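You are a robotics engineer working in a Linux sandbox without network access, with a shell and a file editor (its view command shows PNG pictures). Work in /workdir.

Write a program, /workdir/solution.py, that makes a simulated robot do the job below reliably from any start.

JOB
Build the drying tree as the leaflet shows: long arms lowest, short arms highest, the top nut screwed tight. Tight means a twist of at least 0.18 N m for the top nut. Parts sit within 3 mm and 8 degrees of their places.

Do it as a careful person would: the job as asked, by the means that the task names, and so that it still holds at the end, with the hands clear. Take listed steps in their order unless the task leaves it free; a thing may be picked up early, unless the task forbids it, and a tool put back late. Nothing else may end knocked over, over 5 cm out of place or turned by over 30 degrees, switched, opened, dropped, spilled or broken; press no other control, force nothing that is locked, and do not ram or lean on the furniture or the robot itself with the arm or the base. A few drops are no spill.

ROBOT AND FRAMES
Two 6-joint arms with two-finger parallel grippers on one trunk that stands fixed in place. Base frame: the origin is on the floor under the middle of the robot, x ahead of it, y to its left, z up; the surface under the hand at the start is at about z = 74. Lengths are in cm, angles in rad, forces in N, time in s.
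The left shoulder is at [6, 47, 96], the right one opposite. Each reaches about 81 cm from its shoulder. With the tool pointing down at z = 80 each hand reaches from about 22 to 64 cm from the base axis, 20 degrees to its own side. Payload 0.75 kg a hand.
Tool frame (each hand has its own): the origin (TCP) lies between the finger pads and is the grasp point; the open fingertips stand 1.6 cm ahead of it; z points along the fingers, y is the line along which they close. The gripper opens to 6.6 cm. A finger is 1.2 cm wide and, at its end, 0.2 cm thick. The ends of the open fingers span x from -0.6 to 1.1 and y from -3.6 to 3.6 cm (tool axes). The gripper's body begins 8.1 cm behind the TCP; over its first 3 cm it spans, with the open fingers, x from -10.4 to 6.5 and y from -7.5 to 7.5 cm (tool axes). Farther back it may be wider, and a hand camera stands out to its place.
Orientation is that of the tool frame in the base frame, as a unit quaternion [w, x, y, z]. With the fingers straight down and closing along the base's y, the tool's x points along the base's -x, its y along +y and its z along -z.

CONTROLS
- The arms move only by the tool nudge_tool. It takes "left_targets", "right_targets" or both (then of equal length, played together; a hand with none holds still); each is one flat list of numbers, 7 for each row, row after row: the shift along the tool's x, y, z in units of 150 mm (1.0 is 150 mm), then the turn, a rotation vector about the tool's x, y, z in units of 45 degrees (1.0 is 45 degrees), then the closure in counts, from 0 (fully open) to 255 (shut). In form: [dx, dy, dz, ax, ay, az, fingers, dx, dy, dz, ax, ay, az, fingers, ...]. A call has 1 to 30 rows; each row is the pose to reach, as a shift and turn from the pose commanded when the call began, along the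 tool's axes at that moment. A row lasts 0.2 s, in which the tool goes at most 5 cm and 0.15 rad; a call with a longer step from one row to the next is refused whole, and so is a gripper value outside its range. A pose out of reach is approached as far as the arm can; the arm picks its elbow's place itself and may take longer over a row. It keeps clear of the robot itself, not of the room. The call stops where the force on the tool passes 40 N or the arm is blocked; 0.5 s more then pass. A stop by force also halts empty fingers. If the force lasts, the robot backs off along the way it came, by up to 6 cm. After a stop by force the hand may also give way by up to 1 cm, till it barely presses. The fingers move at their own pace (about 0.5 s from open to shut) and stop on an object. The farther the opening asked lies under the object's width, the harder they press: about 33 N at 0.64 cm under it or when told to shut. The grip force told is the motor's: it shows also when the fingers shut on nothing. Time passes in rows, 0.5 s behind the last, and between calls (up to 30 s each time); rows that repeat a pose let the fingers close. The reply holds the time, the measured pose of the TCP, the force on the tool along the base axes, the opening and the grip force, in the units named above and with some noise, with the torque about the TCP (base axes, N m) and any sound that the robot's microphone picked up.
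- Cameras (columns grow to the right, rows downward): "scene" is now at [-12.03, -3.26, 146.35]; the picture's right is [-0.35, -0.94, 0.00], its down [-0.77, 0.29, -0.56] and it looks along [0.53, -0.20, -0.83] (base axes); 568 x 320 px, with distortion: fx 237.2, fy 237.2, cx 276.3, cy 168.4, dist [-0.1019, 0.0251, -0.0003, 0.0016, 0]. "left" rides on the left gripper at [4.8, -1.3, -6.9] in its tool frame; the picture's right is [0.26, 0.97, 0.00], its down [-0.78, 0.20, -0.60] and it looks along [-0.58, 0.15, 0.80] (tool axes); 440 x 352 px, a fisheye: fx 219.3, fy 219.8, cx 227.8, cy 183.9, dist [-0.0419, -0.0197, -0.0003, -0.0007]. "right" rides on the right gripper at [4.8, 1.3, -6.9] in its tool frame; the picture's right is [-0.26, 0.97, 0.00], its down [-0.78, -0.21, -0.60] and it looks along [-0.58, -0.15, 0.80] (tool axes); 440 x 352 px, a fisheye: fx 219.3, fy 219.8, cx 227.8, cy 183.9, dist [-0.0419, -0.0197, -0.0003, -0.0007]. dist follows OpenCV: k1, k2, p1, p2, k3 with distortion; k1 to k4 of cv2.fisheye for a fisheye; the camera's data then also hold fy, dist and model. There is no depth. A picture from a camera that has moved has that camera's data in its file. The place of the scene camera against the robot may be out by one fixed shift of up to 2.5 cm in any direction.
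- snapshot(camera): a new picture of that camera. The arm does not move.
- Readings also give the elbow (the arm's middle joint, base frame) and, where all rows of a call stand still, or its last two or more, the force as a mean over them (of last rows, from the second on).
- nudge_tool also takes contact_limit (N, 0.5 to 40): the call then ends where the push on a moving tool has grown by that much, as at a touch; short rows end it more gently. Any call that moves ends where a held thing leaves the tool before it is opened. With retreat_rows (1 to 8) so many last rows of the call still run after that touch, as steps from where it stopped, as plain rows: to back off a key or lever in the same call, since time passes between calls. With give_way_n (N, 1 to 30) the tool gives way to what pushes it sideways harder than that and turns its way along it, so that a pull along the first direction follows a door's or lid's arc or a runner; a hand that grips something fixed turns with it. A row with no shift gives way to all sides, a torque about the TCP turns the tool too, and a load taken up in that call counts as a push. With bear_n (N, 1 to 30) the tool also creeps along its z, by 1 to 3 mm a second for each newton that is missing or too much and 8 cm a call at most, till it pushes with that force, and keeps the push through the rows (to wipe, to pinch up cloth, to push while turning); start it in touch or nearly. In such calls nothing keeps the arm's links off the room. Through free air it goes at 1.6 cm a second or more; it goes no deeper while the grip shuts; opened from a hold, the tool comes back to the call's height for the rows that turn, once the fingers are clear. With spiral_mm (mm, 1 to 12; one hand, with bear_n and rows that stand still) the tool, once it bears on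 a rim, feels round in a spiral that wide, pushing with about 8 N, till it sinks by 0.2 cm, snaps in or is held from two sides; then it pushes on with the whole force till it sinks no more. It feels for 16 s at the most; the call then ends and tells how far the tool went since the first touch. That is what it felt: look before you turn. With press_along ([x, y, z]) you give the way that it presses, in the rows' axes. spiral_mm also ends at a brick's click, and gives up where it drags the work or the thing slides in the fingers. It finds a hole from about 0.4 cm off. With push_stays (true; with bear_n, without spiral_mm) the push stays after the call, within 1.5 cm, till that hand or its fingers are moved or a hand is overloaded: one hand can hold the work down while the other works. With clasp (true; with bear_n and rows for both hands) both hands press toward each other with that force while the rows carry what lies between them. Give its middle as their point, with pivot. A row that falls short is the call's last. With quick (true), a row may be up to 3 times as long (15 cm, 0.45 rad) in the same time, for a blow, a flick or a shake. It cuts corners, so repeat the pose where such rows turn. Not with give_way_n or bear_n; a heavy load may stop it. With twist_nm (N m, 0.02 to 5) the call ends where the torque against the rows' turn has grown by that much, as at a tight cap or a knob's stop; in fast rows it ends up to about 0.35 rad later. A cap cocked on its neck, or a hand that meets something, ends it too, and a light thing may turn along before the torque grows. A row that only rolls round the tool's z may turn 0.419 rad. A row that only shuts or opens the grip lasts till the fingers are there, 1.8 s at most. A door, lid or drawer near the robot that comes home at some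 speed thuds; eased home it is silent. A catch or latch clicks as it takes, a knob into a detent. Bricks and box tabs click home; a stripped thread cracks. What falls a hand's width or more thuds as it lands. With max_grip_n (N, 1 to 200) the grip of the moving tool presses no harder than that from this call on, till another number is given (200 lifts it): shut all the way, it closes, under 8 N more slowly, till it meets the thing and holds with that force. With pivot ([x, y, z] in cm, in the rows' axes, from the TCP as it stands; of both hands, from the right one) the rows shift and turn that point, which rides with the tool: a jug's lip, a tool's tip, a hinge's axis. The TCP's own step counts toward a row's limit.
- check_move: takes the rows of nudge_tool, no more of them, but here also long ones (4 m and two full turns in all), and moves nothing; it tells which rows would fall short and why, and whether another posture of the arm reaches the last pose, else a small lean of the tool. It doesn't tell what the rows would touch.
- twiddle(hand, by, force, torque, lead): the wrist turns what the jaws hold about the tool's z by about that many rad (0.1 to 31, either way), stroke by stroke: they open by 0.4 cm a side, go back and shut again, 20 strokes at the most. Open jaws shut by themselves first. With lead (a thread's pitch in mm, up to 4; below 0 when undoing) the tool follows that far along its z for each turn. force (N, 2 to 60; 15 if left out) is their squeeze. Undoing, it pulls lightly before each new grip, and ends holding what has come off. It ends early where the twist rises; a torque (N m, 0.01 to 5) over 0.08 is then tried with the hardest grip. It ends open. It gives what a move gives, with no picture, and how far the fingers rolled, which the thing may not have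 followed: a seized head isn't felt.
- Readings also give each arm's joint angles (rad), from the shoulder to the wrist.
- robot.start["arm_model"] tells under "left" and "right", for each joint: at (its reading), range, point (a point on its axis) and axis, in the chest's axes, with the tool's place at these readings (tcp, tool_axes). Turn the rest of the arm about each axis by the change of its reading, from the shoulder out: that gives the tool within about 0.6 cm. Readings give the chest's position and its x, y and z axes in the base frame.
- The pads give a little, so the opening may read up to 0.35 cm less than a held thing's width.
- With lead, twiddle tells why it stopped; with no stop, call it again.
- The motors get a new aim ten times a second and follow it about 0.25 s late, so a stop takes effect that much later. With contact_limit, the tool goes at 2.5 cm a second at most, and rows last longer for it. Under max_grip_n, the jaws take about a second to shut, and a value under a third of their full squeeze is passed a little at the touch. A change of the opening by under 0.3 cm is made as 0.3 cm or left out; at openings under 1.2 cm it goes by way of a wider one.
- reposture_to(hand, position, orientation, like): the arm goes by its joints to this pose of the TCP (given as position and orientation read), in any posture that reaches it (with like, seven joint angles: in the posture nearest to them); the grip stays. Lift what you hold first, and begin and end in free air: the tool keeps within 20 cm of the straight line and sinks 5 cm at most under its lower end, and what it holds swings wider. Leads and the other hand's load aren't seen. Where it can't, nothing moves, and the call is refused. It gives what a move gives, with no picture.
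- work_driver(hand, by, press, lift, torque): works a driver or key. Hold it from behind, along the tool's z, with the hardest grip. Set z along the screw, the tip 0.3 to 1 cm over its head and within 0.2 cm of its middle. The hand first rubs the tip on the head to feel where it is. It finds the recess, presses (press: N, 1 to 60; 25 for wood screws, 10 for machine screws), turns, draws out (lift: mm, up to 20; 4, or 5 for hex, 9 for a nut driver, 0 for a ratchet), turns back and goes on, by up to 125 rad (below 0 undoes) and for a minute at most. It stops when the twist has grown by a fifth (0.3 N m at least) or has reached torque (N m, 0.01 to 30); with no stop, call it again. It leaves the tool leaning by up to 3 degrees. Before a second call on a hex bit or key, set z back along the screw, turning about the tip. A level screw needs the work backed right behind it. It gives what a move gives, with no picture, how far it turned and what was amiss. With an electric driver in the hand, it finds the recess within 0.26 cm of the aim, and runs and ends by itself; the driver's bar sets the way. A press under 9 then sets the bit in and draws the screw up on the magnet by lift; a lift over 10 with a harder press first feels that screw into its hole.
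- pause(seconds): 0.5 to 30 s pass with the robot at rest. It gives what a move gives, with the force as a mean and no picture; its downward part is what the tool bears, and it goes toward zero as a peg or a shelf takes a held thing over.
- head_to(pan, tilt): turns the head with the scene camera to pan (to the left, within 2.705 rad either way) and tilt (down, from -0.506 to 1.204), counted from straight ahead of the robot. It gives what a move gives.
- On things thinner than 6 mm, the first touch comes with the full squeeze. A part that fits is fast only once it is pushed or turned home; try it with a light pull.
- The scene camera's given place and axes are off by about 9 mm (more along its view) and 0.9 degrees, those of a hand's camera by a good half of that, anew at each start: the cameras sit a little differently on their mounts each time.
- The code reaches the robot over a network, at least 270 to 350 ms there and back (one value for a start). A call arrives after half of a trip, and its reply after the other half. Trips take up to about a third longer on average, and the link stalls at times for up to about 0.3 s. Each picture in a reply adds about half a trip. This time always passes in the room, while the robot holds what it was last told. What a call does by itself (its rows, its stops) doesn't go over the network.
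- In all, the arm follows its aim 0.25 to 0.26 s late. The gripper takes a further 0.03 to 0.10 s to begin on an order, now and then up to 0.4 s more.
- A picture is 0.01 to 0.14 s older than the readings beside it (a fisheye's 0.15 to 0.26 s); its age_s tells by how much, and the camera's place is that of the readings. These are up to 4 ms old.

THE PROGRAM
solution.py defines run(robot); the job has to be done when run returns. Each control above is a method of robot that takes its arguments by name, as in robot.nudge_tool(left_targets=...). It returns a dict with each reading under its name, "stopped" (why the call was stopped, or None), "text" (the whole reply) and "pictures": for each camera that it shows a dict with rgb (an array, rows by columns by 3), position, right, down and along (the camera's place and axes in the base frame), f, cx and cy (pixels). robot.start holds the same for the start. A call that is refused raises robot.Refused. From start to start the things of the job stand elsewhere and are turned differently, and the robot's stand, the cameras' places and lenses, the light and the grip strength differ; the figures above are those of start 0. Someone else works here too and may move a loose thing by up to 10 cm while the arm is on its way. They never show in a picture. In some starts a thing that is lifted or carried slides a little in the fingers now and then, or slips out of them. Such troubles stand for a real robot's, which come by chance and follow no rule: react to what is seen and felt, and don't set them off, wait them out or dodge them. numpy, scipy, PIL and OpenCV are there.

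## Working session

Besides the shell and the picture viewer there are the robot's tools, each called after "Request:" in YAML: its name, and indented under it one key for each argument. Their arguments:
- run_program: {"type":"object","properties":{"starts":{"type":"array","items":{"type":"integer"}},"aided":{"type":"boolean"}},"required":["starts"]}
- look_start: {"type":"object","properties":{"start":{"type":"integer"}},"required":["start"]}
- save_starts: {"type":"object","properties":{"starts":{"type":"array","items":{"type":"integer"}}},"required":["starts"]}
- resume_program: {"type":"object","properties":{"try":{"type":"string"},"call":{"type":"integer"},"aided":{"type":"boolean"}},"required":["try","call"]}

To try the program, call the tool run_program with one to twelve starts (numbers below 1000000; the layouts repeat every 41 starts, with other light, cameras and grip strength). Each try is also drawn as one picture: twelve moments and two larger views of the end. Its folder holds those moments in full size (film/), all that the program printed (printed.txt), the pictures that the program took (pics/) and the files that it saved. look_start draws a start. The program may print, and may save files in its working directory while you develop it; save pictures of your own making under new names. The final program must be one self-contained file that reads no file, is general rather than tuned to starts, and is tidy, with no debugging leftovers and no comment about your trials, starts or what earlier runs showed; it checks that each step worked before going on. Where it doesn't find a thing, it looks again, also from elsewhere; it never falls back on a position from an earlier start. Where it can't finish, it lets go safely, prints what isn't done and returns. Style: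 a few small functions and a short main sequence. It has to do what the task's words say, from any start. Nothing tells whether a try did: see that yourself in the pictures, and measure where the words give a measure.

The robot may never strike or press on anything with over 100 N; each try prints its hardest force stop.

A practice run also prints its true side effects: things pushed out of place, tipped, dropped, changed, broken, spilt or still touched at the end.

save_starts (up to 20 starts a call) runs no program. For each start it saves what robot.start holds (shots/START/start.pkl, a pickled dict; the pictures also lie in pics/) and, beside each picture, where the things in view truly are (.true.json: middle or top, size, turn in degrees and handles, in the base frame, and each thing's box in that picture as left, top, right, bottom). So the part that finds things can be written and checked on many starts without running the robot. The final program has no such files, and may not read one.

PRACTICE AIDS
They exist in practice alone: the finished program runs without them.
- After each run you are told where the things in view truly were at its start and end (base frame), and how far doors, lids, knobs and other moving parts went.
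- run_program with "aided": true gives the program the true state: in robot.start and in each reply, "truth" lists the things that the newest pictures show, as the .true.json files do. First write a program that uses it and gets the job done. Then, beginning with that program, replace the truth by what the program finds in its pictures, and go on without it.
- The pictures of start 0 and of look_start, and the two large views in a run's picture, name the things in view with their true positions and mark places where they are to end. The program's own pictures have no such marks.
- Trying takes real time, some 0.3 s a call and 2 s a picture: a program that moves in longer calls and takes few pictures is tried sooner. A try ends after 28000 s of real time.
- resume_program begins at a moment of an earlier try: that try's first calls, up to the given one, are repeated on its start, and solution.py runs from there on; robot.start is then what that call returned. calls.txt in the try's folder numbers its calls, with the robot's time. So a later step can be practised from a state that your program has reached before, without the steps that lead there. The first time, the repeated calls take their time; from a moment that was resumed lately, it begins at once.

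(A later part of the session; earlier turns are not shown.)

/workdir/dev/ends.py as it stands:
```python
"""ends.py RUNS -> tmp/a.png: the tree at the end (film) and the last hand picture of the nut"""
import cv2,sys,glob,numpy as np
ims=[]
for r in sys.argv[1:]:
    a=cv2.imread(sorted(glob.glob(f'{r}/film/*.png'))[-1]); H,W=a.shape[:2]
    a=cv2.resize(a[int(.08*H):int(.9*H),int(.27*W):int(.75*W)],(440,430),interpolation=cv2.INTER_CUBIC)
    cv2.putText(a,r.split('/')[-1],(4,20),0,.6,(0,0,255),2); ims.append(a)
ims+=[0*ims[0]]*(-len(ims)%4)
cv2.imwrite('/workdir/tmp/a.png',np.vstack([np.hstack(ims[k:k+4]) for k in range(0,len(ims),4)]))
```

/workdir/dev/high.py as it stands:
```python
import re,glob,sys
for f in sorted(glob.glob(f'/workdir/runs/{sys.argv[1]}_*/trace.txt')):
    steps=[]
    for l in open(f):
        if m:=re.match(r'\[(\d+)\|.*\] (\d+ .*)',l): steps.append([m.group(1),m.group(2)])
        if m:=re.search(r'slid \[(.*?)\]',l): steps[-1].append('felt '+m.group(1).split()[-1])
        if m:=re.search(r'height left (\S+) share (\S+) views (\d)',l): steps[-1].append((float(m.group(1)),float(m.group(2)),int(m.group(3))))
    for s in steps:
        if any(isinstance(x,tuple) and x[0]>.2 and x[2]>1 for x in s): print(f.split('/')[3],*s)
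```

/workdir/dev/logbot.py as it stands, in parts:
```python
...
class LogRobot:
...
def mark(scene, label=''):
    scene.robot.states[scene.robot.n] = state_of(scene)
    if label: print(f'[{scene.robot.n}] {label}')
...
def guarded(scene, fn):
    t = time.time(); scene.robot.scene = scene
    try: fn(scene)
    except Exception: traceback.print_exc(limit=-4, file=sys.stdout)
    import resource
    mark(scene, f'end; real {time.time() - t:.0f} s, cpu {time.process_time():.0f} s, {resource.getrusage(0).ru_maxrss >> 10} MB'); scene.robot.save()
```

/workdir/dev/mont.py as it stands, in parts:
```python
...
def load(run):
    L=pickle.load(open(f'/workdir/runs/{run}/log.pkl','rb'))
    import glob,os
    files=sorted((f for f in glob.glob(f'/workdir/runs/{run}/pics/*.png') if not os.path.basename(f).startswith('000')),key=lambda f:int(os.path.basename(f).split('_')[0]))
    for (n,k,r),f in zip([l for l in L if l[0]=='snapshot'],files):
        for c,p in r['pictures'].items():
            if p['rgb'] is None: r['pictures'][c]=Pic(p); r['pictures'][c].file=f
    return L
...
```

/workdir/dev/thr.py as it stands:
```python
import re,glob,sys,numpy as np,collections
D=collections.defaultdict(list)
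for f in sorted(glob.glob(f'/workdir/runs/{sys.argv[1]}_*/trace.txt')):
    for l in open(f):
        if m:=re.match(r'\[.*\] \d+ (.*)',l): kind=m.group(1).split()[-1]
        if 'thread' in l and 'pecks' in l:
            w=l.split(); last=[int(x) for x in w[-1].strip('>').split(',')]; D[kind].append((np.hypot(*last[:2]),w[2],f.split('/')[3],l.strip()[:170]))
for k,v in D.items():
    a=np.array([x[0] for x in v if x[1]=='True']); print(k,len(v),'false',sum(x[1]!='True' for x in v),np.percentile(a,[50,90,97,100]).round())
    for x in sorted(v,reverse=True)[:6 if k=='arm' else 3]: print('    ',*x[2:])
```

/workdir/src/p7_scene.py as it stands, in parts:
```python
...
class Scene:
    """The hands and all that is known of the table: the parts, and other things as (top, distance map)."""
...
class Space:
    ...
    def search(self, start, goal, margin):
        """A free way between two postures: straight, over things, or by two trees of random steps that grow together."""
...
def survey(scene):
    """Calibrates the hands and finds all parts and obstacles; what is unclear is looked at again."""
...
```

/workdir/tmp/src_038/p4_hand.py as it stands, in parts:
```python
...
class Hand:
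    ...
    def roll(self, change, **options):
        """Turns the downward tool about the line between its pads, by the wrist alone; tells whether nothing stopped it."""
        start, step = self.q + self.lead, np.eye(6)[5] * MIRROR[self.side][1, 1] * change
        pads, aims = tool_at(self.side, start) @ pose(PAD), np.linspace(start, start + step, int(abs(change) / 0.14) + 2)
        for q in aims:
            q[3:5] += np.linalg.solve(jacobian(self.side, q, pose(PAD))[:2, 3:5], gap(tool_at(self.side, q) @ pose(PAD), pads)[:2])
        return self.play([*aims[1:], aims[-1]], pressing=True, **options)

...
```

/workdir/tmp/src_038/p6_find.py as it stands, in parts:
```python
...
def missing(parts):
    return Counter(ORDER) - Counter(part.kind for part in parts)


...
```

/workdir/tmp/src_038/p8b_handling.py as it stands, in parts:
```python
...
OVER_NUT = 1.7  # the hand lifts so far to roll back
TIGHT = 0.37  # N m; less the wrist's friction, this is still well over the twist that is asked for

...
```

View /workdir/tmp/a.png

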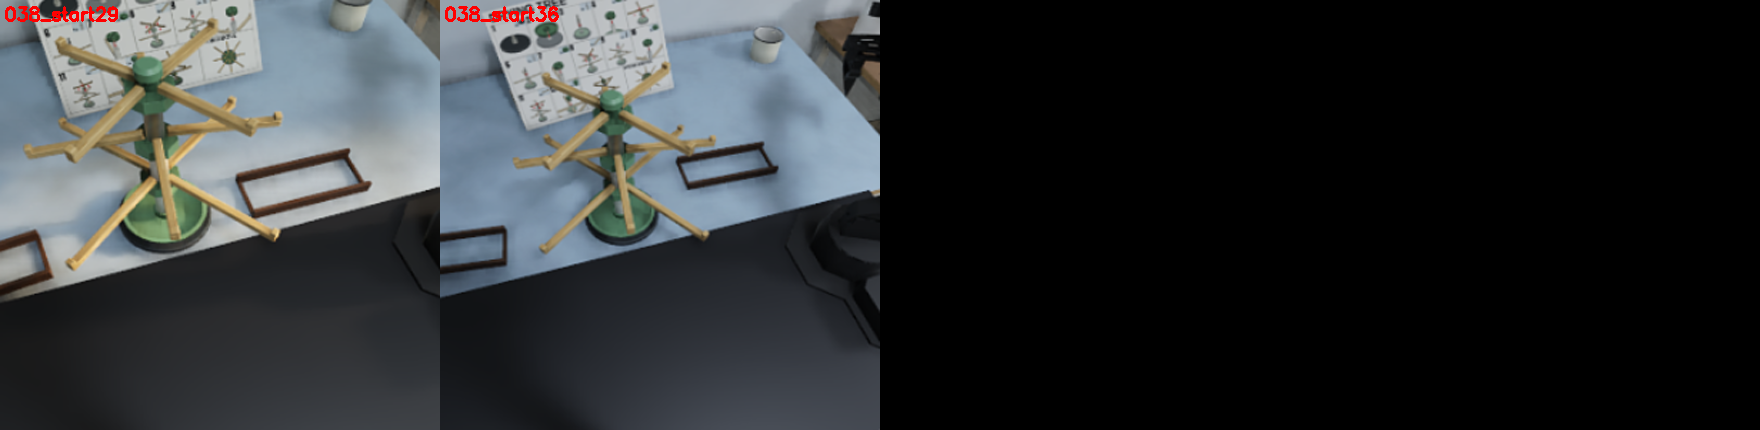

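```bash
cd /workdir && cat > dev/twist.py <<'E'
import re,glob,sys,pickle,numpy as np
from scipy.spatial.transform import Rotation as R
for f in sorted(glob.glob(f'/workdir/runs/{sys.argv[1]}_*/trace.txt')):
    t=open(f).read()
    if 'tighten True' not in t: continue
    L=pickle.load(open(f.replace('trace.txt','log.pkl'),'rb'))
    def tw(n):
        name,k,r=L[n-1]; s='left' if 'left_targets' in k else 'right'
        return -R.from_quat(np.roll(r[s+'_orientation'],-1)).as_matrix()[:,2]@r[s+'_torque'], r[s+'_joint angles'][-1]
    free=[tw(int(n))[0] for n in re.findall(r'\[(\d+)\|.*stroke True',t)]
    e=int(re.search(r'\[(\d+)\|.*tighten True',t).group(1)); a=e
    while 'max_grip_n' not in L[a-1][1]: a-=1
    seq=np.array([tw(n) for n in range(a,e+1)])
    print(f.split('/')[3],f'free {np.median(free):.2f}+-{np.std(free):.2f} steps {len(seq)} turned {abs(seq[-1,1]-seq[0,1]):.2f}',' '.join(f'{100*x:.0f}' for x in seq[-22:,0]))
E
python3 dev/twist.py '03[78]'; tail -n 32 runs/038_start33/trace.txt | cut -c1-170
```

```text
037_start20 free 0.10+-0.02 steps 22 turned 0.30 0 13 17 16 17 20 27 28 33 27 28 26 35 32 35 28 39 38 39 38 43 45
037_start21 free 0.10+-0.02 steps 17 turned 0.22 -6 9 11 8 15 9 17 20 22 28 29 34 34 31 36 41 38
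037_start28 free 0.10+-0.01 steps 19 turned 0.25 1 8 12 10 17 13 15 22 23 30 33 32 35 37 37 41 38 41 44
037_start37 free 0.08+-0.02 steps 21 turned 0.28 -2 9 10 13 19 20 23 25 26 29 27 29 30 32 33 34 36 33 35 38 38
037_start40 free 0.12+-0.03 steps 19 turned 0.25 -11 7 12 7 7 14 15 16 24 24 25 25 31 32 36 35 35 37 41
038_start29 free 0.11+-0.03 steps 19 turned 0.26 -4 6 6 16 14 23 17 21 25 24 29 32 29 38 33 32 36 44 38
038_start31 free 0.09+-0.03 steps 18 turned 0.24 2 11 6 12 18 17 21 27 28 23 27 31 31 34 32 33 36 37
038_start32 free 0.08+-0.02 steps 25 turned 0.34 14 18 21 25 22 24 26 33 31 28 31 30 21 30 28 27 33 30 32 35 37 40
038_start33 free 0.10+-0.02 steps 25 turned 0.35 8 3 10 13 15 19 21 26 24 30 29 35 36 35 30 33 34 34 33 32 39 39
038_start34 free 0.11+-0.02 steps 20 turned 0.27 -1 8 10 9 15 19 21 22 21 31 27 32 30 34 34 35 39 36 38 41
038_start35 free 0.10+-0.02 steps 24 turned 0.32 11 10 6 11 18 13 22 24 26 27 29 30 29 33 33 33 32 37 34 35 39 39
038_start36 free 0.09+-0.03 steps 25 turned 0.34 13 17 16 19 26 24 25 23 30 24 30 29 33 34 32 29 31 33 39 33 40 39
[1200|2431s|250c]   take nut@54,-20,76 right tilt 0 w3.3 fit at [0.  0.  2.6]
[1205|2440s|250c]       near nut [-0.05 -0.09  0.06] [-0.1  0.1  0. ] share 0.85/1
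[1209|2444s|251c]       near nut [-0.01 -0.02 -0.01] [-0.1  0.4  0.4] share 0.81/3
[1212|2449s|251c]       near nut [-0.    0.    0.01] [-0.   0.2  0.2] share 0.78/4
[1216|2456s|251c]     taken pad off [-0.07  0.   -0.03] turn [ 0.  -0.8  0. ] w 3.2
[1221|2469s|251c]       hold share 0.60/1 pad [ 0.03  0.01 -0.06] turn [-0.  -0.7  0. ] w 3.2
[1226|2476s|254c]       hold share 0.61/3 pad [ 0.01  0.   -0.01] turn [-0.  -0.3 -0. ] w 3.2
[1227|2481s|254c]   lined up right tilt 3 room 0.27
[1227|2481s|254c]     base moved [ 0.   -0.04 -0.11] [ 0.4 -0.4 -1.4] tilt [-1.3 -0.2] share 0.64/3
[1233|2493s|254c]     thread True pecks 2 -8,46,19 -9,-17,-48 >-14,-21,-48
[1235|2504s|254c]     stroke True -2.16>1.83 w 3.28 moved [ 0.08  0.06 -0.27] room 0.31 
[1238|2510s|254c] 22 screw
[1243|2523s|255c]       near nut [-0.09  0.06  0.03] [0.3 0.2 0. ] share 0.86/1
[1248|2542s|255c]     stroke True -2.00>2.00 w 3.2 moved [ 0.1   0.2  -0.08] room 0.27 
[1254|2557s|255c]       near nut [-0.03 -0.   -0.04] [0.1 0.2 0. ] share 0.88/1
[1261|2578s|255c]     stroke True -1.99>2.00 w 3.32 moved [-0.02  0.    0.19] room 0.28 
[1270|2598s|255c]       near nut [-0.    0.01 -0.06] [-0.1 -0.1 -0. ] share 0.83/1
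[1276|2620s|255c]     stroke True -1.99>1.99 w 3.24 moved [ 0.01  0.14 -0.16] room 0.28 
[1282|2634s|255c]       near nut [ 0.03 -0.01 -0.07] [ 0.1 -0.   0. ] share 0.86/1
[1287|2652s|255c]     stroke True -1.99>1.99 w 3.28 moved [ 0.06  0.18 -0.09] room 0.29 
[1293|2667s|256c]       near nut [-0.03  0.02 -0.06] [ 0.  -0.1 -0. ] share 0.85/1
[1299|2685s|256c]     stroke True -2.00>2.00 w 3.32 moved [ 0.02  0.18 -0.23] room 0.28 
[1305|2700s|256c]       near nut [ 0.   -0.01 -0.09] [0.1 0.1 0. ] share 0.87/1
[1311|2720s|256c]     stroke True -2.00>1.99 w 3.24 moved [-0.03  0.   -0.34] room 0.28 
[1320|2746s|256c]       near nut [ 0.01  0.03 -0.09] [-0. -0.  0.] share 0.87/1
[1328|2770s|256c]     stroke True -1.99>1.99 w 3.28 moved [0.   0.1  0.03] room 0.30 
[1335|2786s|257c]       near nut [-0.05 -0.03 -0.05] [-0.1  0.1 -0. ] share 0.85/1
[1341|2804s|257c]     stroke True -1.99>1.99 w 3.24 moved [-0.1  -0.13 -0.11] room 0.30 
[1347|2819s|257c]       near nut [ 0.03  0.01 -0.09] [-0.1 -0.1  0. ] share 0.87/1
[1354|2837s|257c]     stroke False -1.99>0.13 w 3.28 moved [-0.18 -0.08  0.42] room 0.32 : the torque grew by the amount asked; the command
[1359|2847s|257c]       near nut [ 0.01 -0.01 -0.05] [ 0.1 -0.1  0. ] share 0.94/1
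[1388|2886s|257c]     tighten True twist 0.38 w 3.24
```

```bash
cd /workdir && sed -i 's/^TIGHT = 0.37 /TIGHT = 0.42 /' src/p8b_handling.py; export OMP_NUM_THREADS=1 OPENBLAS_NUM_THREADS=1; echo 038_start30 038_start36 034_start16 037_start19 | xargs -P2 -n1 python3 dev/resurvey.py; cat > dev/t2.py <<'E'


def test(scene):
    survey(scene); mark(scene, f'surveyed {len(scene.parts)} {dict(missing(scene.parts))} pics {sum(l[0] == "snapshot" for l in scene.robot.log)}')
    pickle.dump(([(p.kind, p.T) for p in scene.parts], [(h.offset, h.mount, h.white, h.vivid) for h in scene.hands], None, scene.things), open('det.pkl', 'wb'))
def run(robot): guarded(Scene(LogRobot(robot)), test)
E
dev/build.sh dev/t2.py
```

```text
038_start36 rounds 2 first missing [] missing {} moved 0.06 46s
038_start30 rounds 2 first missing [] missing {} moved 0.10 49s
034_start16 rounds 2 first missing [] missing {} moved 0.11 55s
037_start19 rounds 2 first missing [] missing {} moved 0.17 55s
2238 solution.py
```

Request:
run_program:
  starts: [89,90,91,92,120,121,84,85,99,83]
  aided: true

```text
start 89: the program ran to its end; ended at 207 s after 91 calls; force stops 0; side effects: none; picture: runs/039_start89/film.png
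truly, at the start (base frame, cm): drying tree foot middle [37.4, 4.5, 76.9], turned 1.0 degrees; drip dish middle [51.3, 25.5, 74.8], turned -91.0 degrees; post middle [47.0, -12.5, 80.1], turned -102.0 degrees; hub middle [42.1, -51.4, 75.0], turned 169.0 degrees; long arm middle [32.8, 21.1, 76.5], turned 0.0 degrees; long arm middle [31.8, -8.1, 74.6], turned -6.0 degrees; long arm middle [32.8, 24.7, 76.5], turned 0.0 degrees; long arm middle [32.4, -24.2, 76.5], turned -6.0 degrees; post middle [53.8, -22.0, 80.1], turned -76.0 degrees; hub middle [57.7, -36.6, 75.0], turned 5.0 degrees; medium arm middle [31.3, 28.3, 76.5], turned 0.0 degrees; medium arm middle [30.5, -27.6, 76.5], turned -6.0 degrees; medium arm middle [31.2, 31.9, 76.5], turned 0.0 degrees; medium arm middle [30.1, -31.2, 76.5], turned -6.0 degrees; threaded top post middle [47.5, -20.5, 79.5], turned -130.0 degrees; hub middle [44.6, -40.3, 75.0], turned 62.0 degrees
truly, at the end (base frame, cm): drying tree foot middle [37.4, 4.5, 76.9], turned 1.0 degrees; drip dish middle [51.3, 25.5, 74.8], turned -91.0 degrees; post middle [47.0, -12.5, 80.1], turned -102.0 degrees; hub middle [42.1, -51.4, 75.0], turned 169.0 degrees; long arm middle [32.8, 21.1, 76.5], turned 0.0 degrees; long arm middle [31.8, -8.1, 74.6], turned -6.0 degrees; long arm middle [32.8, 24.7, 76.5], turned 0.0 degrees; long arm middle [32.4, -24.2, 76.5], turned -6.0 degrees; post middle [53.8, -22.0, 80.1], turned -76.0 degrees; hub middle [57.7, -36.6, 75.0], turned 5.0 degrees; medium arm middle [31.3, 28.3, 76.5], turned 0.0 degrees; medium arm middle [30.5, -27.6, 76.5], turned -6.0 degrees; medium arm middle [31.2, 31.9, 76.5], turned 0.0 degrees; medium arm middle [30.1, -31.2, 76.5], turned -6.0 degrees; threaded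 top post middle [47.5, -20.5, 79.5], turned -130.0 degrees; hub middle [44.6, -40.3, 75.0], turned 62.0 degrees
[91] surveyed 21 {} pics 38
[91] end; real 406 s, cpu 70 s, 301 MB

start 90: the program ran to its end; ended at 206 s after 91 calls; force stops 0; side effects: none; picture: runs/039_start90/film.png
truly, at the start (base frame, cm): drying tree foot middle [44.8, -3.0, 76.9], turned -173.0 degrees; drip dish middle [57.7, 20.5, 74.8], turned -131.0 degrees; post middle [58.2, -19.2, 80.1], turned -85.0 degrees; hub middle [68.2, -28.9, 75.0], turned 178.0 degrees; long arm middle [35.5, 22.0, 76.5], turned -1.0 degrees; long arm middle [38.3, -22.9, 76.5], turned 0.0 degrees; long arm middle [35.6, 25.6, 76.5], turned -1.0 degrees; long arm middle [38.3, -26.5, 76.5], turned 0.0 degrees; post middle [50.3, -18.4, 80.1], turned -77.0 degrees; hub middle [61.2, -7.9, 75.0], turned 165.0 degrees; medium arm middle [29.2, -1.8, 74.6], turned -102.0 degrees; medium arm middle [36.8, -30.1, 76.5], turned 0.0 degrees; medium arm middle [34.2, 32.8, 76.5], turned -1.0 degrees; medium arm middle [36.8, -33.7, 76.5], turned 0.0 degrees; threaded top post middle [54.8, -31.4, 79.5], turned -61.0 degrees; hub middle [53.9, -39.4, 75.0], turned 119.0 degrees
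truly, at the end (base frame, cm): drying tree foot middle [44.8, -3.0, 76.9], turned -173.0 degrees; drip dish middle [57.7, 20.5, 74.8], turned -131.0 degrees; post middle [58.2, -19.2, 80.1], turned -85.0 degrees; hub middle [68.2, -28.9, 75.0], turned 178.0 degrees; long arm middle [35.5, 22.0, 76.5], turned -1.0 degrees; long arm middle [38.3, -22.9, 76.5], turned 0.0 degrees; long arm middle [35.6, 25.6, 76.5], turned -1.0 degrees; long arm middle [38.3, -26.5, 76.5], turned 0.0 degrees; post middle [50.3, -18.4, 80.1], turned -77.0 degrees; hub middle [61.2, -7.9, 75.0], turned 165.0 degrees; medium arm middle [29.2, -1.8, 74.6], turned -102.0 degrees; medium arm middle [36.8, -30.1, 76.5], turned 0.0 degrees; medium arm middle [34.2, 32.8, 76.5], turned -1.0 degrees; medium arm middle [36.8, -33.7, 76.5], turned 0.0 degrees; threaded top post middle [54.8, -31.4, 79.5], turned -61.0 degrees; hub middle [53.9, -39.4, 75.0], turned 119.0 degrees
[91] surveyed 21 {} pics 38
[91] end; real 377 s, cpu 64 s, 301 MB

start 91: the program ran to its end; ended at 207 s after 90 calls; force stops 0; side effects: none; picture: runs/039_start91/film.png
truly, at the start (base frame, cm): drying tree foot middle [40.8, -5.0, 76.9], turned -90.0 degrees; drip dish middle [58.0, 17.9, 74.8], turned -92.0 degrees; post middle [56.0, -23.8, 80.1], turned -98.0 degrees; hub middle [43.9, -24.5, 75.0], turned -79.0 degrees; long arm middle [35.7, 9.9, 74.6], turned -16.0 degrees; long arm middle [28.2, -24.1, 76.5], turned 10.0 degrees; long arm middle [29.2, 22.7, 76.5], turned 1.0 degrees; long arm middle [43.9, -16.8, 74.6], turned -2.0 degrees; post middle [57.4, -31.6, 80.1], turned -53.0 degrees; hub middle [59.3, -44.3, 75.0], turned -46.0 degrees; medium arm middle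 [27.7, 26.3, 76.5], turned 1.0 degrees; medium arm middle [46.7, -55.4, 74.6], turned 1.0 degrees; medium arm middle [46.6, 28.5, 74.6], turned 90.0 degrees; medium arm middle [28.6, -35.0, 76.5], turned 10.0 degrees; threaded top post middle [48.7, -31.5, 79.5], turned -98.0 degrees; hub middle [47.3, -43.6, 75.0], turned -118.0 degrees
truly, at the end (base frame, cm): drying tree foot middle [40.8, -5.0, 76.9], turned -90.0 degrees; drip dish middle [58.0, 17.9, 74.8], turned -92.0 degrees; post middle [56.0, -23.8, 80.1], turned -98.0 degrees; hub middle [43.9, -24.5, 75.0], turned -79.0 degrees; long arm middle [35.7, 9.9, 74.6], turned -16.0 degrees; long arm middle [28.2, -24.1, 76.5], turned 10.0 degrees; long arm middle [29.2, 22.7, 76.5], turned 1.0 degrees; long arm middle [43.9, -16.8, 74.6], turned -2.0 degrees; post middle [57.4, -31.6, 80.1], turned -53.0 degrees; hub middle [59.3, -44.3, 75.0], turned -46.0 degrees; medium arm middle [27.7, 26.3, 76.5], turned 1.0 degrees; medium arm middle [46.7, -55.4, 74.6], turned 1.0 degrees; medium arm middle [46.6, 28.5, 74.6], turned 90.0 degrees; medium arm middle [28.6, -35.0, 76.5], turned 10.0 degrees; threaded top post middle [48.7, -31.5, 79.5], turned -98.0 degrees; hub middle [47.3, -43.6, 75.0], turned -118.0 degrees
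[90] surveyed 21 {} pics 38
[90] end; real 388 s, cpu 64 s, 302 MB

start 92: the program ran to its end; ended at 206 s after 93 calls; force stops 0; side effects: none; picture: runs/039_start92/film.png
truly, at the start (base frame, cm): drying tree foot middle [45.8, -5.0, 76.9], turned -90.0 degrees; drip dish middle [60.3, 23.2, 74.8], turned 8.0 degrees; post middle [51.6, -20.3, 80.1], turned -65.0 degrees; hub middle [44.1, -20.1, 75.0], turned 12.0 degrees; long arm middle [35.6, 19.9, 76.5], turned -20.0 degrees; long arm middle [36.5, -27.0, 76.5], turned 0.0 degrees; long arm middle [36.9, 23.2, 76.5], turned -20.0 degrees; long arm middle [36.5, -30.6, 76.5], turned 0.0 degrees; post middle [64.2, -25.9, 80.1], turned -87.0 degrees; hub middle [48.9, -36.4, 75.0], turned -85.0 degrees; medium arm middle [36.7, 9.1, 74.6], turned 18.0 degrees; medium arm middle [35.0, -34.2, 76.5], turned 0.0 degrees; medium arm middle [37.9, 30.5, 76.5], turned -20.0 degrees; medium arm middle [27.2, -12.4, 74.6], turned 87.0 degrees; threaded top post middle [57.5, -40.5, 79.5], turned -82.0 degrees; hub middle [62.9, -15.3, 75.0], turned 86.0 degrees
truly, at the end (base frame, cm): drying tree foot middle [45.8, -5.0, 76.9], turned -90.0 degrees; drip dish middle [60.3, 23.2, 74.8], turned 8.0 degrees; post middle [51.6, -20.3, 80.1], turned -65.0 degrees; hub middle [44.1, -20.1, 75.0], turned 12.0 degrees; long arm middle [35.6, 19.9, 76.5], turned -20.0 degrees; long arm middle [36.5, -27.0, 76.5], turned 0.0 degrees; long arm middle [36.9, 23.2, 76.5], turned -20.0 degrees; long arm middle [36.5, -30.6, 76.5], turned 0.0 degrees; post middle [64.2, -25.9, 80.1], turned -87.0 degrees; hub middle [48.9, -36.4, 75.0], turned -85.0 degrees; medium arm middle [36.7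, 9.1, 74.6], turned 18.0 degrees; medium arm middle [35.0, -34.2, 76.5], turned 0.0 degrees; medium arm middle [37.9, 30.5, 76.5], turned -20.0 degrees; medium arm middle [27.2, -12.4, 74.6], turned 87.0 degrees; threaded top post middle [57.5, -40.5, 79.5], turned -82.0 degrees; hub middle [62.9, -15.3, 75.0], turned 86.0 degrees
[93] surveyed 21 {} pics 38
[93] end; real 397 s, cpu 64 s, 301 MB

start 120: the program ran to its end; ended at 209 s after 93 calls; force stops 0; side effects: none; picture: runs/039_start120/film.png
truly, at the start (base frame, cm): drying tree foot middle [51.1, 4.6, 76.9], turned 31.0 degrees; drip dish middle [55.9, 25.0, 74.8], turned -84.0 degrees; post middle [56.9, -20.8, 80.1], turned -81.0 degrees; hub middle [59.8, -11.2, 75.0], turned -4.0 degrees; long arm middle [35.8, 19.8, 76.5], turned 9.0 degrees; long arm middle [33.8, -21.0, 76.5], turned -1.0 degrees; long arm middle [35.3, 23.4, 76.5], turned 9.0 degrees; long arm middle [42.8, -49.0, 74.6], turned 6.0 degrees; post middle [63.5, -20.5, 80.1], turned -95.0 degrees; hub middle [51.2, -33.6, 75.0], turned -52.0 degrees; medium arm middle [33.2, 26.7, 76.5], turned 9.0 degrees; medium arm middle [32.2, -28.2, 76.5], turned -1.0 degrees; medium arm middle [35.8, 48.5, 74.6], turned -175.0 degrees; medium arm middle [32.1, -31.8, 76.5], turned -1.0 degrees; threaded top post middle [50.9, -19.8, 79.5], turned -119.0 degrees; hub middle [73.9, -27.7, 75.0], turned -78.0 degrees
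truly, at the end (base frame, cm): drying tree foot middle [51.1, 4.6, 76.9], turned 31.0 degrees; drip dish middle [55.9, 25.0, 74.8], turned -84.0 degrees; post middle [56.9, -20.8, 80.1], turned -81.0 degrees; hub middle [59.8, -11.2, 75.0], turned -4.0 degrees; long arm middle [35.8, 19.8, 76.5], turned 9.0 degrees; long arm middle [33.8, -21.0, 76.5], turned -1.0 degrees; long arm middle [35.3, 23.4, 76.5], turned 9.0 degrees; long arm middle [42.8, -49.0, 74.6], turned 6.0 degrees; post middle [63.5, -20.5, 80.1], turned -95.0 degrees; hub middle [51.2, -33.6, 75.0], turned -52.0 degrees; medium arm middle [33.2, 26.7, 76.5], turned 9.0 degrees; medium arm middle [32.2, -28.2, 76.5], turned -1.0 degrees; medium arm middle [35.8, 48.5, 74.6], turned -175.0 degrees; medium arm middle [32.1, -31.8, 76.5], turned -1.0 degrees; threaded top post middle [50.9, -19.8, 79.5], turned -119.0 degrees; hub middle [73.9, -27.7, 75.0], turned -78.0 degrees
[93] surveyed 21 {} pics 38
[93] end; real 399 s, cpu 62 s, 301 MB

start 121: the program ran to its end; ended at 202 s after 89 calls; force stops 0; side effects: none; picture: runs/039_start121/film.png
truly, at the start (base frame, cm): drying tree foot middle [47.8, -6.7, 76.9], turned -91.0 degrees; drip dish middle [64.0, 26.7, 74.8], turned 1.0 degrees; post middle [68.3, -18.9, 80.1], turned -92.0 degrees; hub middle [61.7, -11.7, 75.0], turned -160.0 degrees; long arm middle [41.5, 22.0, 76.5], turned 0.0 degrees; long arm middle [39.9, -25.3, 76.5], turned 3.0 degrees; long arm middle [47.0, 9.8, 74.6], turned 3.0 degrees; long arm middle [40.1, -28.9, 76.5], turned 3.0 degrees; post middle [54.3, -26.6, 80.1], turned -70.0 degrees; hub middle [63.5, 5.7, 75.0], turned 5.0 degrees; medium arm middle [40.0, 29.2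, 76.5], turned 0.0 degrees; medium arm middle [34.2, -11.5, 74.6], turned 80.0 degrees; medium arm middle [40.0, 32.8, 76.5], turned 0.0 degrees; medium arm middle [47.3, -56.4, 74.6], turned 9.0 degrees; threaded top post middle [70.6, -27.8, 79.5], turned -76.0 degrees; hub middle [56.1, -39.3, 75.0], turned 75.0 degrees
truly, at the end (base frame, cm): drying tree foot middle [47.8, -6.7, 76.9], turned -91.0 degrees; drip dish middle [64.0, 26.7, 74.8], turned 1.0 degrees; post middle [68.3, -18.9, 80.1], turned -92.0 degrees; hub middle [61.7, -11.7, 75.0], turned -160.0 degrees; long arm middle [41.5, 22.0, 76.5], turned 0.0 degrees; long arm middle [39.9, -25.3, 76.5], turned 3.0 degrees; long arm middle [47.0, 9.8, 74.6], turned 3.0 degrees; long arm middle [40.1, -28.9, 76.5], turned 3.0 degrees; post middle [54.3, -26.6, 80.1], turned -70.0 degrees; hub middle [63.5, 5.7, 75.0], turned 5.0 degrees; medium arm middle [40.0, 29.2, 76.5], turned 0.0 degrees; medium arm middle [34.2, -11.5, 74.6], turned 80.0 degrees; medium arm middle [40.0, 32.8, 76.5], turned 0.0 degrees; medium arm middle [47.3, -56.4, 74.6], turned 9.0 degrees; threaded top post middle [70.6, -27.8, 79.5], turned -76.0 degrees; hub middle [56.1, -39.3, 75.0], turned 75.0 degrees
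[89] surveyed 21 {} pics 38
[89] end; real 384 s, cpu 61 s, 302 MB

start 84: the program ran to its end; ended at 203 s after 93 calls; force stops 0; side effects: none; picture: runs/039_start84/film.png
truly, at the start (base frame, cm): drying tree foot middle [42.4, -10.4, 76.9], turned -88.0 degrees; drip dish middle [53.9, 17.5, 74.8], turned 70.0 degrees; post middle [51.4, -28.2, 80.1], turned -100.0 degrees; hub middle [57.6, -20.2, 75.0], turned -131.0 degrees; long arm middle [28.6, 5.0, 74.8], turned -31.0 degrees; long arm middle [30.1, -28.4, 76.5], turned -6.0 degrees; long arm middle [28.4, 12.4, 76.5], turned -29.0 degrees; long arm middle [29.7, -32.0, 76.5], turned -6.0 degrees; post middle [45.2, -28.6, 80.1], turned -104.0 degrees; hub middle [25.6, -61.9, 75.0], turned -78.0 degrees; medium arm middle [26.5, -3.6, 74.6], turned -56.0 degrees; medium arm middle [27.8, -35.4, 76.5], turned -6.0 degrees; medium arm middle [30.6, 19.5, 76.5], turned -29.0 degrees; medium arm middle [27.5, -39.0, 76.5], turned -6.0 degrees; threaded top post middle [55.1, -43.1, 79.5], turned -89.0 degrees; hub middle [47.1, -40.4, 75.0], turned -131.0 degrees
truly, at the end (base frame, cm): drying tree foot middle [42.4, -10.4, 76.9], turned -88.0 degrees; drip dish middle [53.9, 17.5, 74.8], turned 70.0 degrees; post middle [51.4, -28.2, 80.1], turned -100.0 degrees; hub middle [57.6, -20.2, 75.0], turned -131.0 degrees; long arm middle [28.6, 5.0, 74.8], turned -31.0 degrees; long arm middle [30.1, -28.4, 76.5], turned -6.0 degrees; long arm middle [28.4, 12.4, 76.5], turned -29.0 degrees; long arm middle [29.7, -32.0, 76.5], turned -6.0 degrees; post middle [45.2, -28.6, 80.1], turned -104.0 degrees; hub middle [25.6, -61.9, 75.0], turned -78.0 degrees; medium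 arm middle [26.5, -3.6, 74.6], turned -56.0 degrees; medium arm middle [27.8, -35.4, 76.5], turned -6.0 degrees; medium arm middle [30.6, 19.5, 76.5], turned -29.0 degrees; medium arm middle [27.5, -39.0, 76.5], turned -6.0 degrees; threaded top post middle [55.1, -43.1, 79.5], turned -89.0 degrees; hub middle [47.1, -40.4, 75.0], turned -131.0 degrees
[93] surveyed 21 {} pics 38
[93] end; real 403 s, cpu 65 s, 301 MB

start 85: the program ran to its end; ended at 209 s after 92 calls; force stops 0; side effects: none; picture: runs/039_start85/film.png
truly, at the start (base frame, cm): drying tree foot middle [50.7, -0.3, 76.9], turned 95.0 degrees; drip dish middle [51.2, 25.9, 74.8], turned 169.0 degrees; post middle [59.3, -13.1, 80.1], turned -101.0 degrees; hub middle [27.0, -9.6, 75.0], turned -139.0 degrees; long arm middle [23.2, 5.2, 75.5], turned -92.0 degrees; long arm middle [30.9, -23.0, 76.5], turned -7.0 degrees; long arm middle [30.1, 6.2, 74.6], turned -21.0 degrees; long arm middle [30.5, -26.6, 76.5], turned -7.0 degrees; post middle [48.0, -24.1, 80.1], turned -59.0 degrees; hub middle [43.0, -14.7, 75.0], turned 14.0 degrees; medium arm middle [31.1, 28.2, 76.5], turned -2.0 degrees; medium arm middle [28.6, -29.9, 76.5], turned -7.0 degrees; medium arm middle [31.2, 31.8, 76.5], turned -2.0 degrees; medium arm middle [28.1, -33.5, 76.5], turned -7.0 degrees; threaded top post middle [43.7, -33.0, 79.5], turned -82.0 degrees; hub middle [63.5, -34.4, 75.0], turned 41.0 degrees
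truly, at the end (base frame, cm): drying tree foot middle [50.7, -0.3, 76.9], turned 95.0 degrees; drip dish middle [51.2, 25.9, 74.8], turned 169.0 degrees; post middle [59.3, -13.1, 80.1], turned -101.0 degrees; hub middle [27.0, -9.6, 75.0], turned -139.0 degrees; long arm middle [23.2, 5.2, 75.5], turned -92.0 degrees; long arm middle [30.9, -23.0, 76.5], turned -7.0 degrees; long arm middle [30.1, 6.2, 74.6], turned -21.0 degrees; long arm middle [30.5, -26.6, 76.5], turned -7.0 degrees; post middle [48.0, -24.1, 80.1], turned -59.0 degrees; hub middle [43.0, -14.7, 75.0], turned 14.0 degrees; medium arm middle [31.1, 28.2, 76.5], turned -2.0 degrees; medium arm middle [28.6, -29.9, 76.5], turned -7.0 degrees; medium arm middle [31.2, 31.8, 76.5], turned -2.0 degrees; medium arm middle [28.1, -33.5, 76.5], turned -7.0 degrees; threaded top post middle [43.7, -33.0, 79.5], turned -82.0 degrees; hub middle [63.5, -34.4, 75.0], turned 41.0 degrees
[92] surveyed 21 {} pics 38
[92] end; real 375 s, cpu 67 s, 301 MB

start 99: the program ran to its end; ended at 199 s after 92 calls; force stops 0; side effects: none; picture: runs/039_start99/film.png
truly, at the start (base frame, cm): drying tree foot middle [50.3, 6.7, 76.9], turned -90.0 degrees; drip dish middle [55.8, 30.4, 74.8], turned -84.0 degrees; post middle [52.9, -14.3, 80.1], turned -112.0 degrees; hub middle [63.8, -39.1, 75.0], turned -174.0 degrees; long arm middle [33.7, 29.8, 76.5], turned 0.0 degrees; long arm middle [38.8, -17.6, 76.5], turned -3.0 degrees; long arm middle [33.6, 33.4, 76.5], turned 0.0 degrees; long arm middle [29.0, -10.9, 74.6], turned 15.0 degrees; post middle [59.4, -16.5, 80.1], turned -81.0 degrees; hub middle [70.2, -27.2, 75.0], turned -147.0 degrees; medium arm middle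 [32.1, 36.9, 76.5], turned 0.0 degrees; medium arm middle [32.7, -0.8, 74.6], turned 69.0 degrees; medium arm middle [32.1, 40.5, 76.5], turned 0.0 degrees; medium arm middle [46.5, -18.4, 74.6], turned -92.0 degrees; threaded top post middle [66.2, -14.3, 79.5], turned -117.0 degrees; hub middle [48.1, -34.8, 75.0], turned -67.0 degrees
truly, at the end (base frame, cm): drying tree foot middle [50.3, 6.7, 76.9], turned -90.0 degrees; drip dish middle [55.8, 30.4, 74.8], turned -84.0 degrees; post middle [52.9, -14.3, 80.1], turned -112.0 degrees; hub middle [63.8, -39.1, 75.0], turned -174.0 degrees; long arm middle [33.7, 29.8, 76.5], turned 0.0 degrees; long arm middle [38.8, -17.6, 76.5], turned -3.0 degrees; long arm middle [33.6, 33.4, 76.5], turned 0.0 degrees; long arm middle [29.0, -10.9, 74.6], turned 15.0 degrees; post middle [59.4, -16.5, 80.1], turned -81.0 degrees; hub middle [70.2, -27.2, 75.0], turned -147.0 degrees; medium arm middle [32.1, 36.9, 76.5], turned 0.0 degrees; medium arm middle [32.7, -0.8, 74.6], turned 69.0 degrees; medium arm middle [32.1, 40.5, 76.5], turned 0.0 degrees; medium arm middle [46.5, -18.4, 74.6], turned -92.0 degrees; threaded top post middle [66.2, -14.3, 79.5], turned -117.0 degrees; hub middle [48.1, -34.8, 75.0], turned -67.0 degrees
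[92] surveyed 21 {} pics 38
[92] end; real 350 s, cpu 60 s, 300 MB

start 83: the program ran to its end; ended at 202 s after 90 calls; force stops 0; side effects: none; picture: runs/039_start83/film.png
truly, at the start (base frame, cm): drying tree foot middle [41.1, -0.9, 76.9], turned 80.0 degrees; drip dish middle [58.4, 19.5, 74.8], turned -90.0 degrees; post middle [51.1, -22.4, 80.1], turned -66.0 degrees; hub middle [62.2, 3.8, 75.0], turned 80.0 degrees; long arm middle [35.4, -19.7, 74.6], turned -2.0 degrees; long arm middle [33.2, -26.7, 76.5], turned 0.0 degrees; long arm middle [34.4, 19.6, 76.5], turned 3.0 degrees; long arm middle [33.2, -30.3, 76.5], turned 0.0 degrees; post middle [62.8, -20.5, 80.1], turned -95.0 degrees; hub middle [75.2, -33.7, 75.0], turned 117.0 degrees; medium arm middle [32.7, 23.1, 76.5], turned 3.0 degrees; medium arm middle [35.7, -51.8, 74.6], turned 6.0 degrees; medium arm middle [49.1, 34.5, 74.6], turned 137.0 degrees; medium arm middle [31.6, -37.5, 76.5], turned 0.0 degrees; threaded top post middle [60.1, -37.1, 79.5], turned -55.0 degrees; hub middle [49.0, -34.6, 75.0], turned -27.0 degrees
truly, at the end (base frame, cm): drying tree foot middle [41.1, -0.9, 76.9], turned 80.0 degrees; drip dish middle [58.4, 19.5, 74.8], turned -90.0 degrees; post middle [51.1, -22.4, 80.1], turned -66.0 degrees; hub middle [62.2, 3.8, 75.0], turned 80.0 degrees; long arm middle [35.4, -19.7, 74.6], turned -2.0 degrees; long arm middle [33.2, -26.7, 76.5], turned 0.0 degrees; long arm middle [34.4, 19.6, 76.5], turned 3.0 degrees; long arm middle [33.2, -30.3, 76.5], turned 0.0 degrees; post middle [62.8, -20.5, 80.1], turned -95.0 degrees; hub middle [75.2, -33.7, 75.0], turned 117.0 degrees; medium arm middle [32.7, 23.1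, 76.5], turned 3.0 degrees; medium arm middle [35.7, -51.8, 74.6], turned 6.0 degrees; medium arm middle [49.1, 34.5, 74.6], turned 137.0 degrees; medium arm middle [31.6, -37.5, 76.5], turned 0.0 degrees; threaded top post middle [60.1, -37.1, 79.5], turned -55.0 degrees; hub middle [49.0, -34.6, 75.0], turned -27.0 degrees
[90] surveyed 21 {} pics 38
[90] end; real 389 s, cpu 68 s, 301 MB
```

```bash
cd /workdir && ls && ls runs | tail -20 && wc -l src/*.py && df -h . | tail -1
```

```text
__pycache__
dev
pics
runs
shots
solution.py
src
start0
tmp
037_start37
037_start40
038_start29
038_start30
038_start31
038_start32
038_start33
038_start34
038_start35
038_start36
039_start120
039_start121
039_start83
039_start84
039_start85
039_start89
039_start90
039_start91
039_start92
039_start99
   135 src/p1_geometry.py
   140 src/p2_shapes.py
   250 src/p3_vision.py
   190 src/p4_hand.py
    90 src/p5_calibrate.py
   230 src/p6_find.py
   307 src/p7_scene.py
   109 src/p8a_grips.py
   341 src/p8b_handling.py
   290 src/p8c_planning.py
   105 src/p9_main.py
  2187 total
/dev/vda        252G  4.7G   77G   6% /
```

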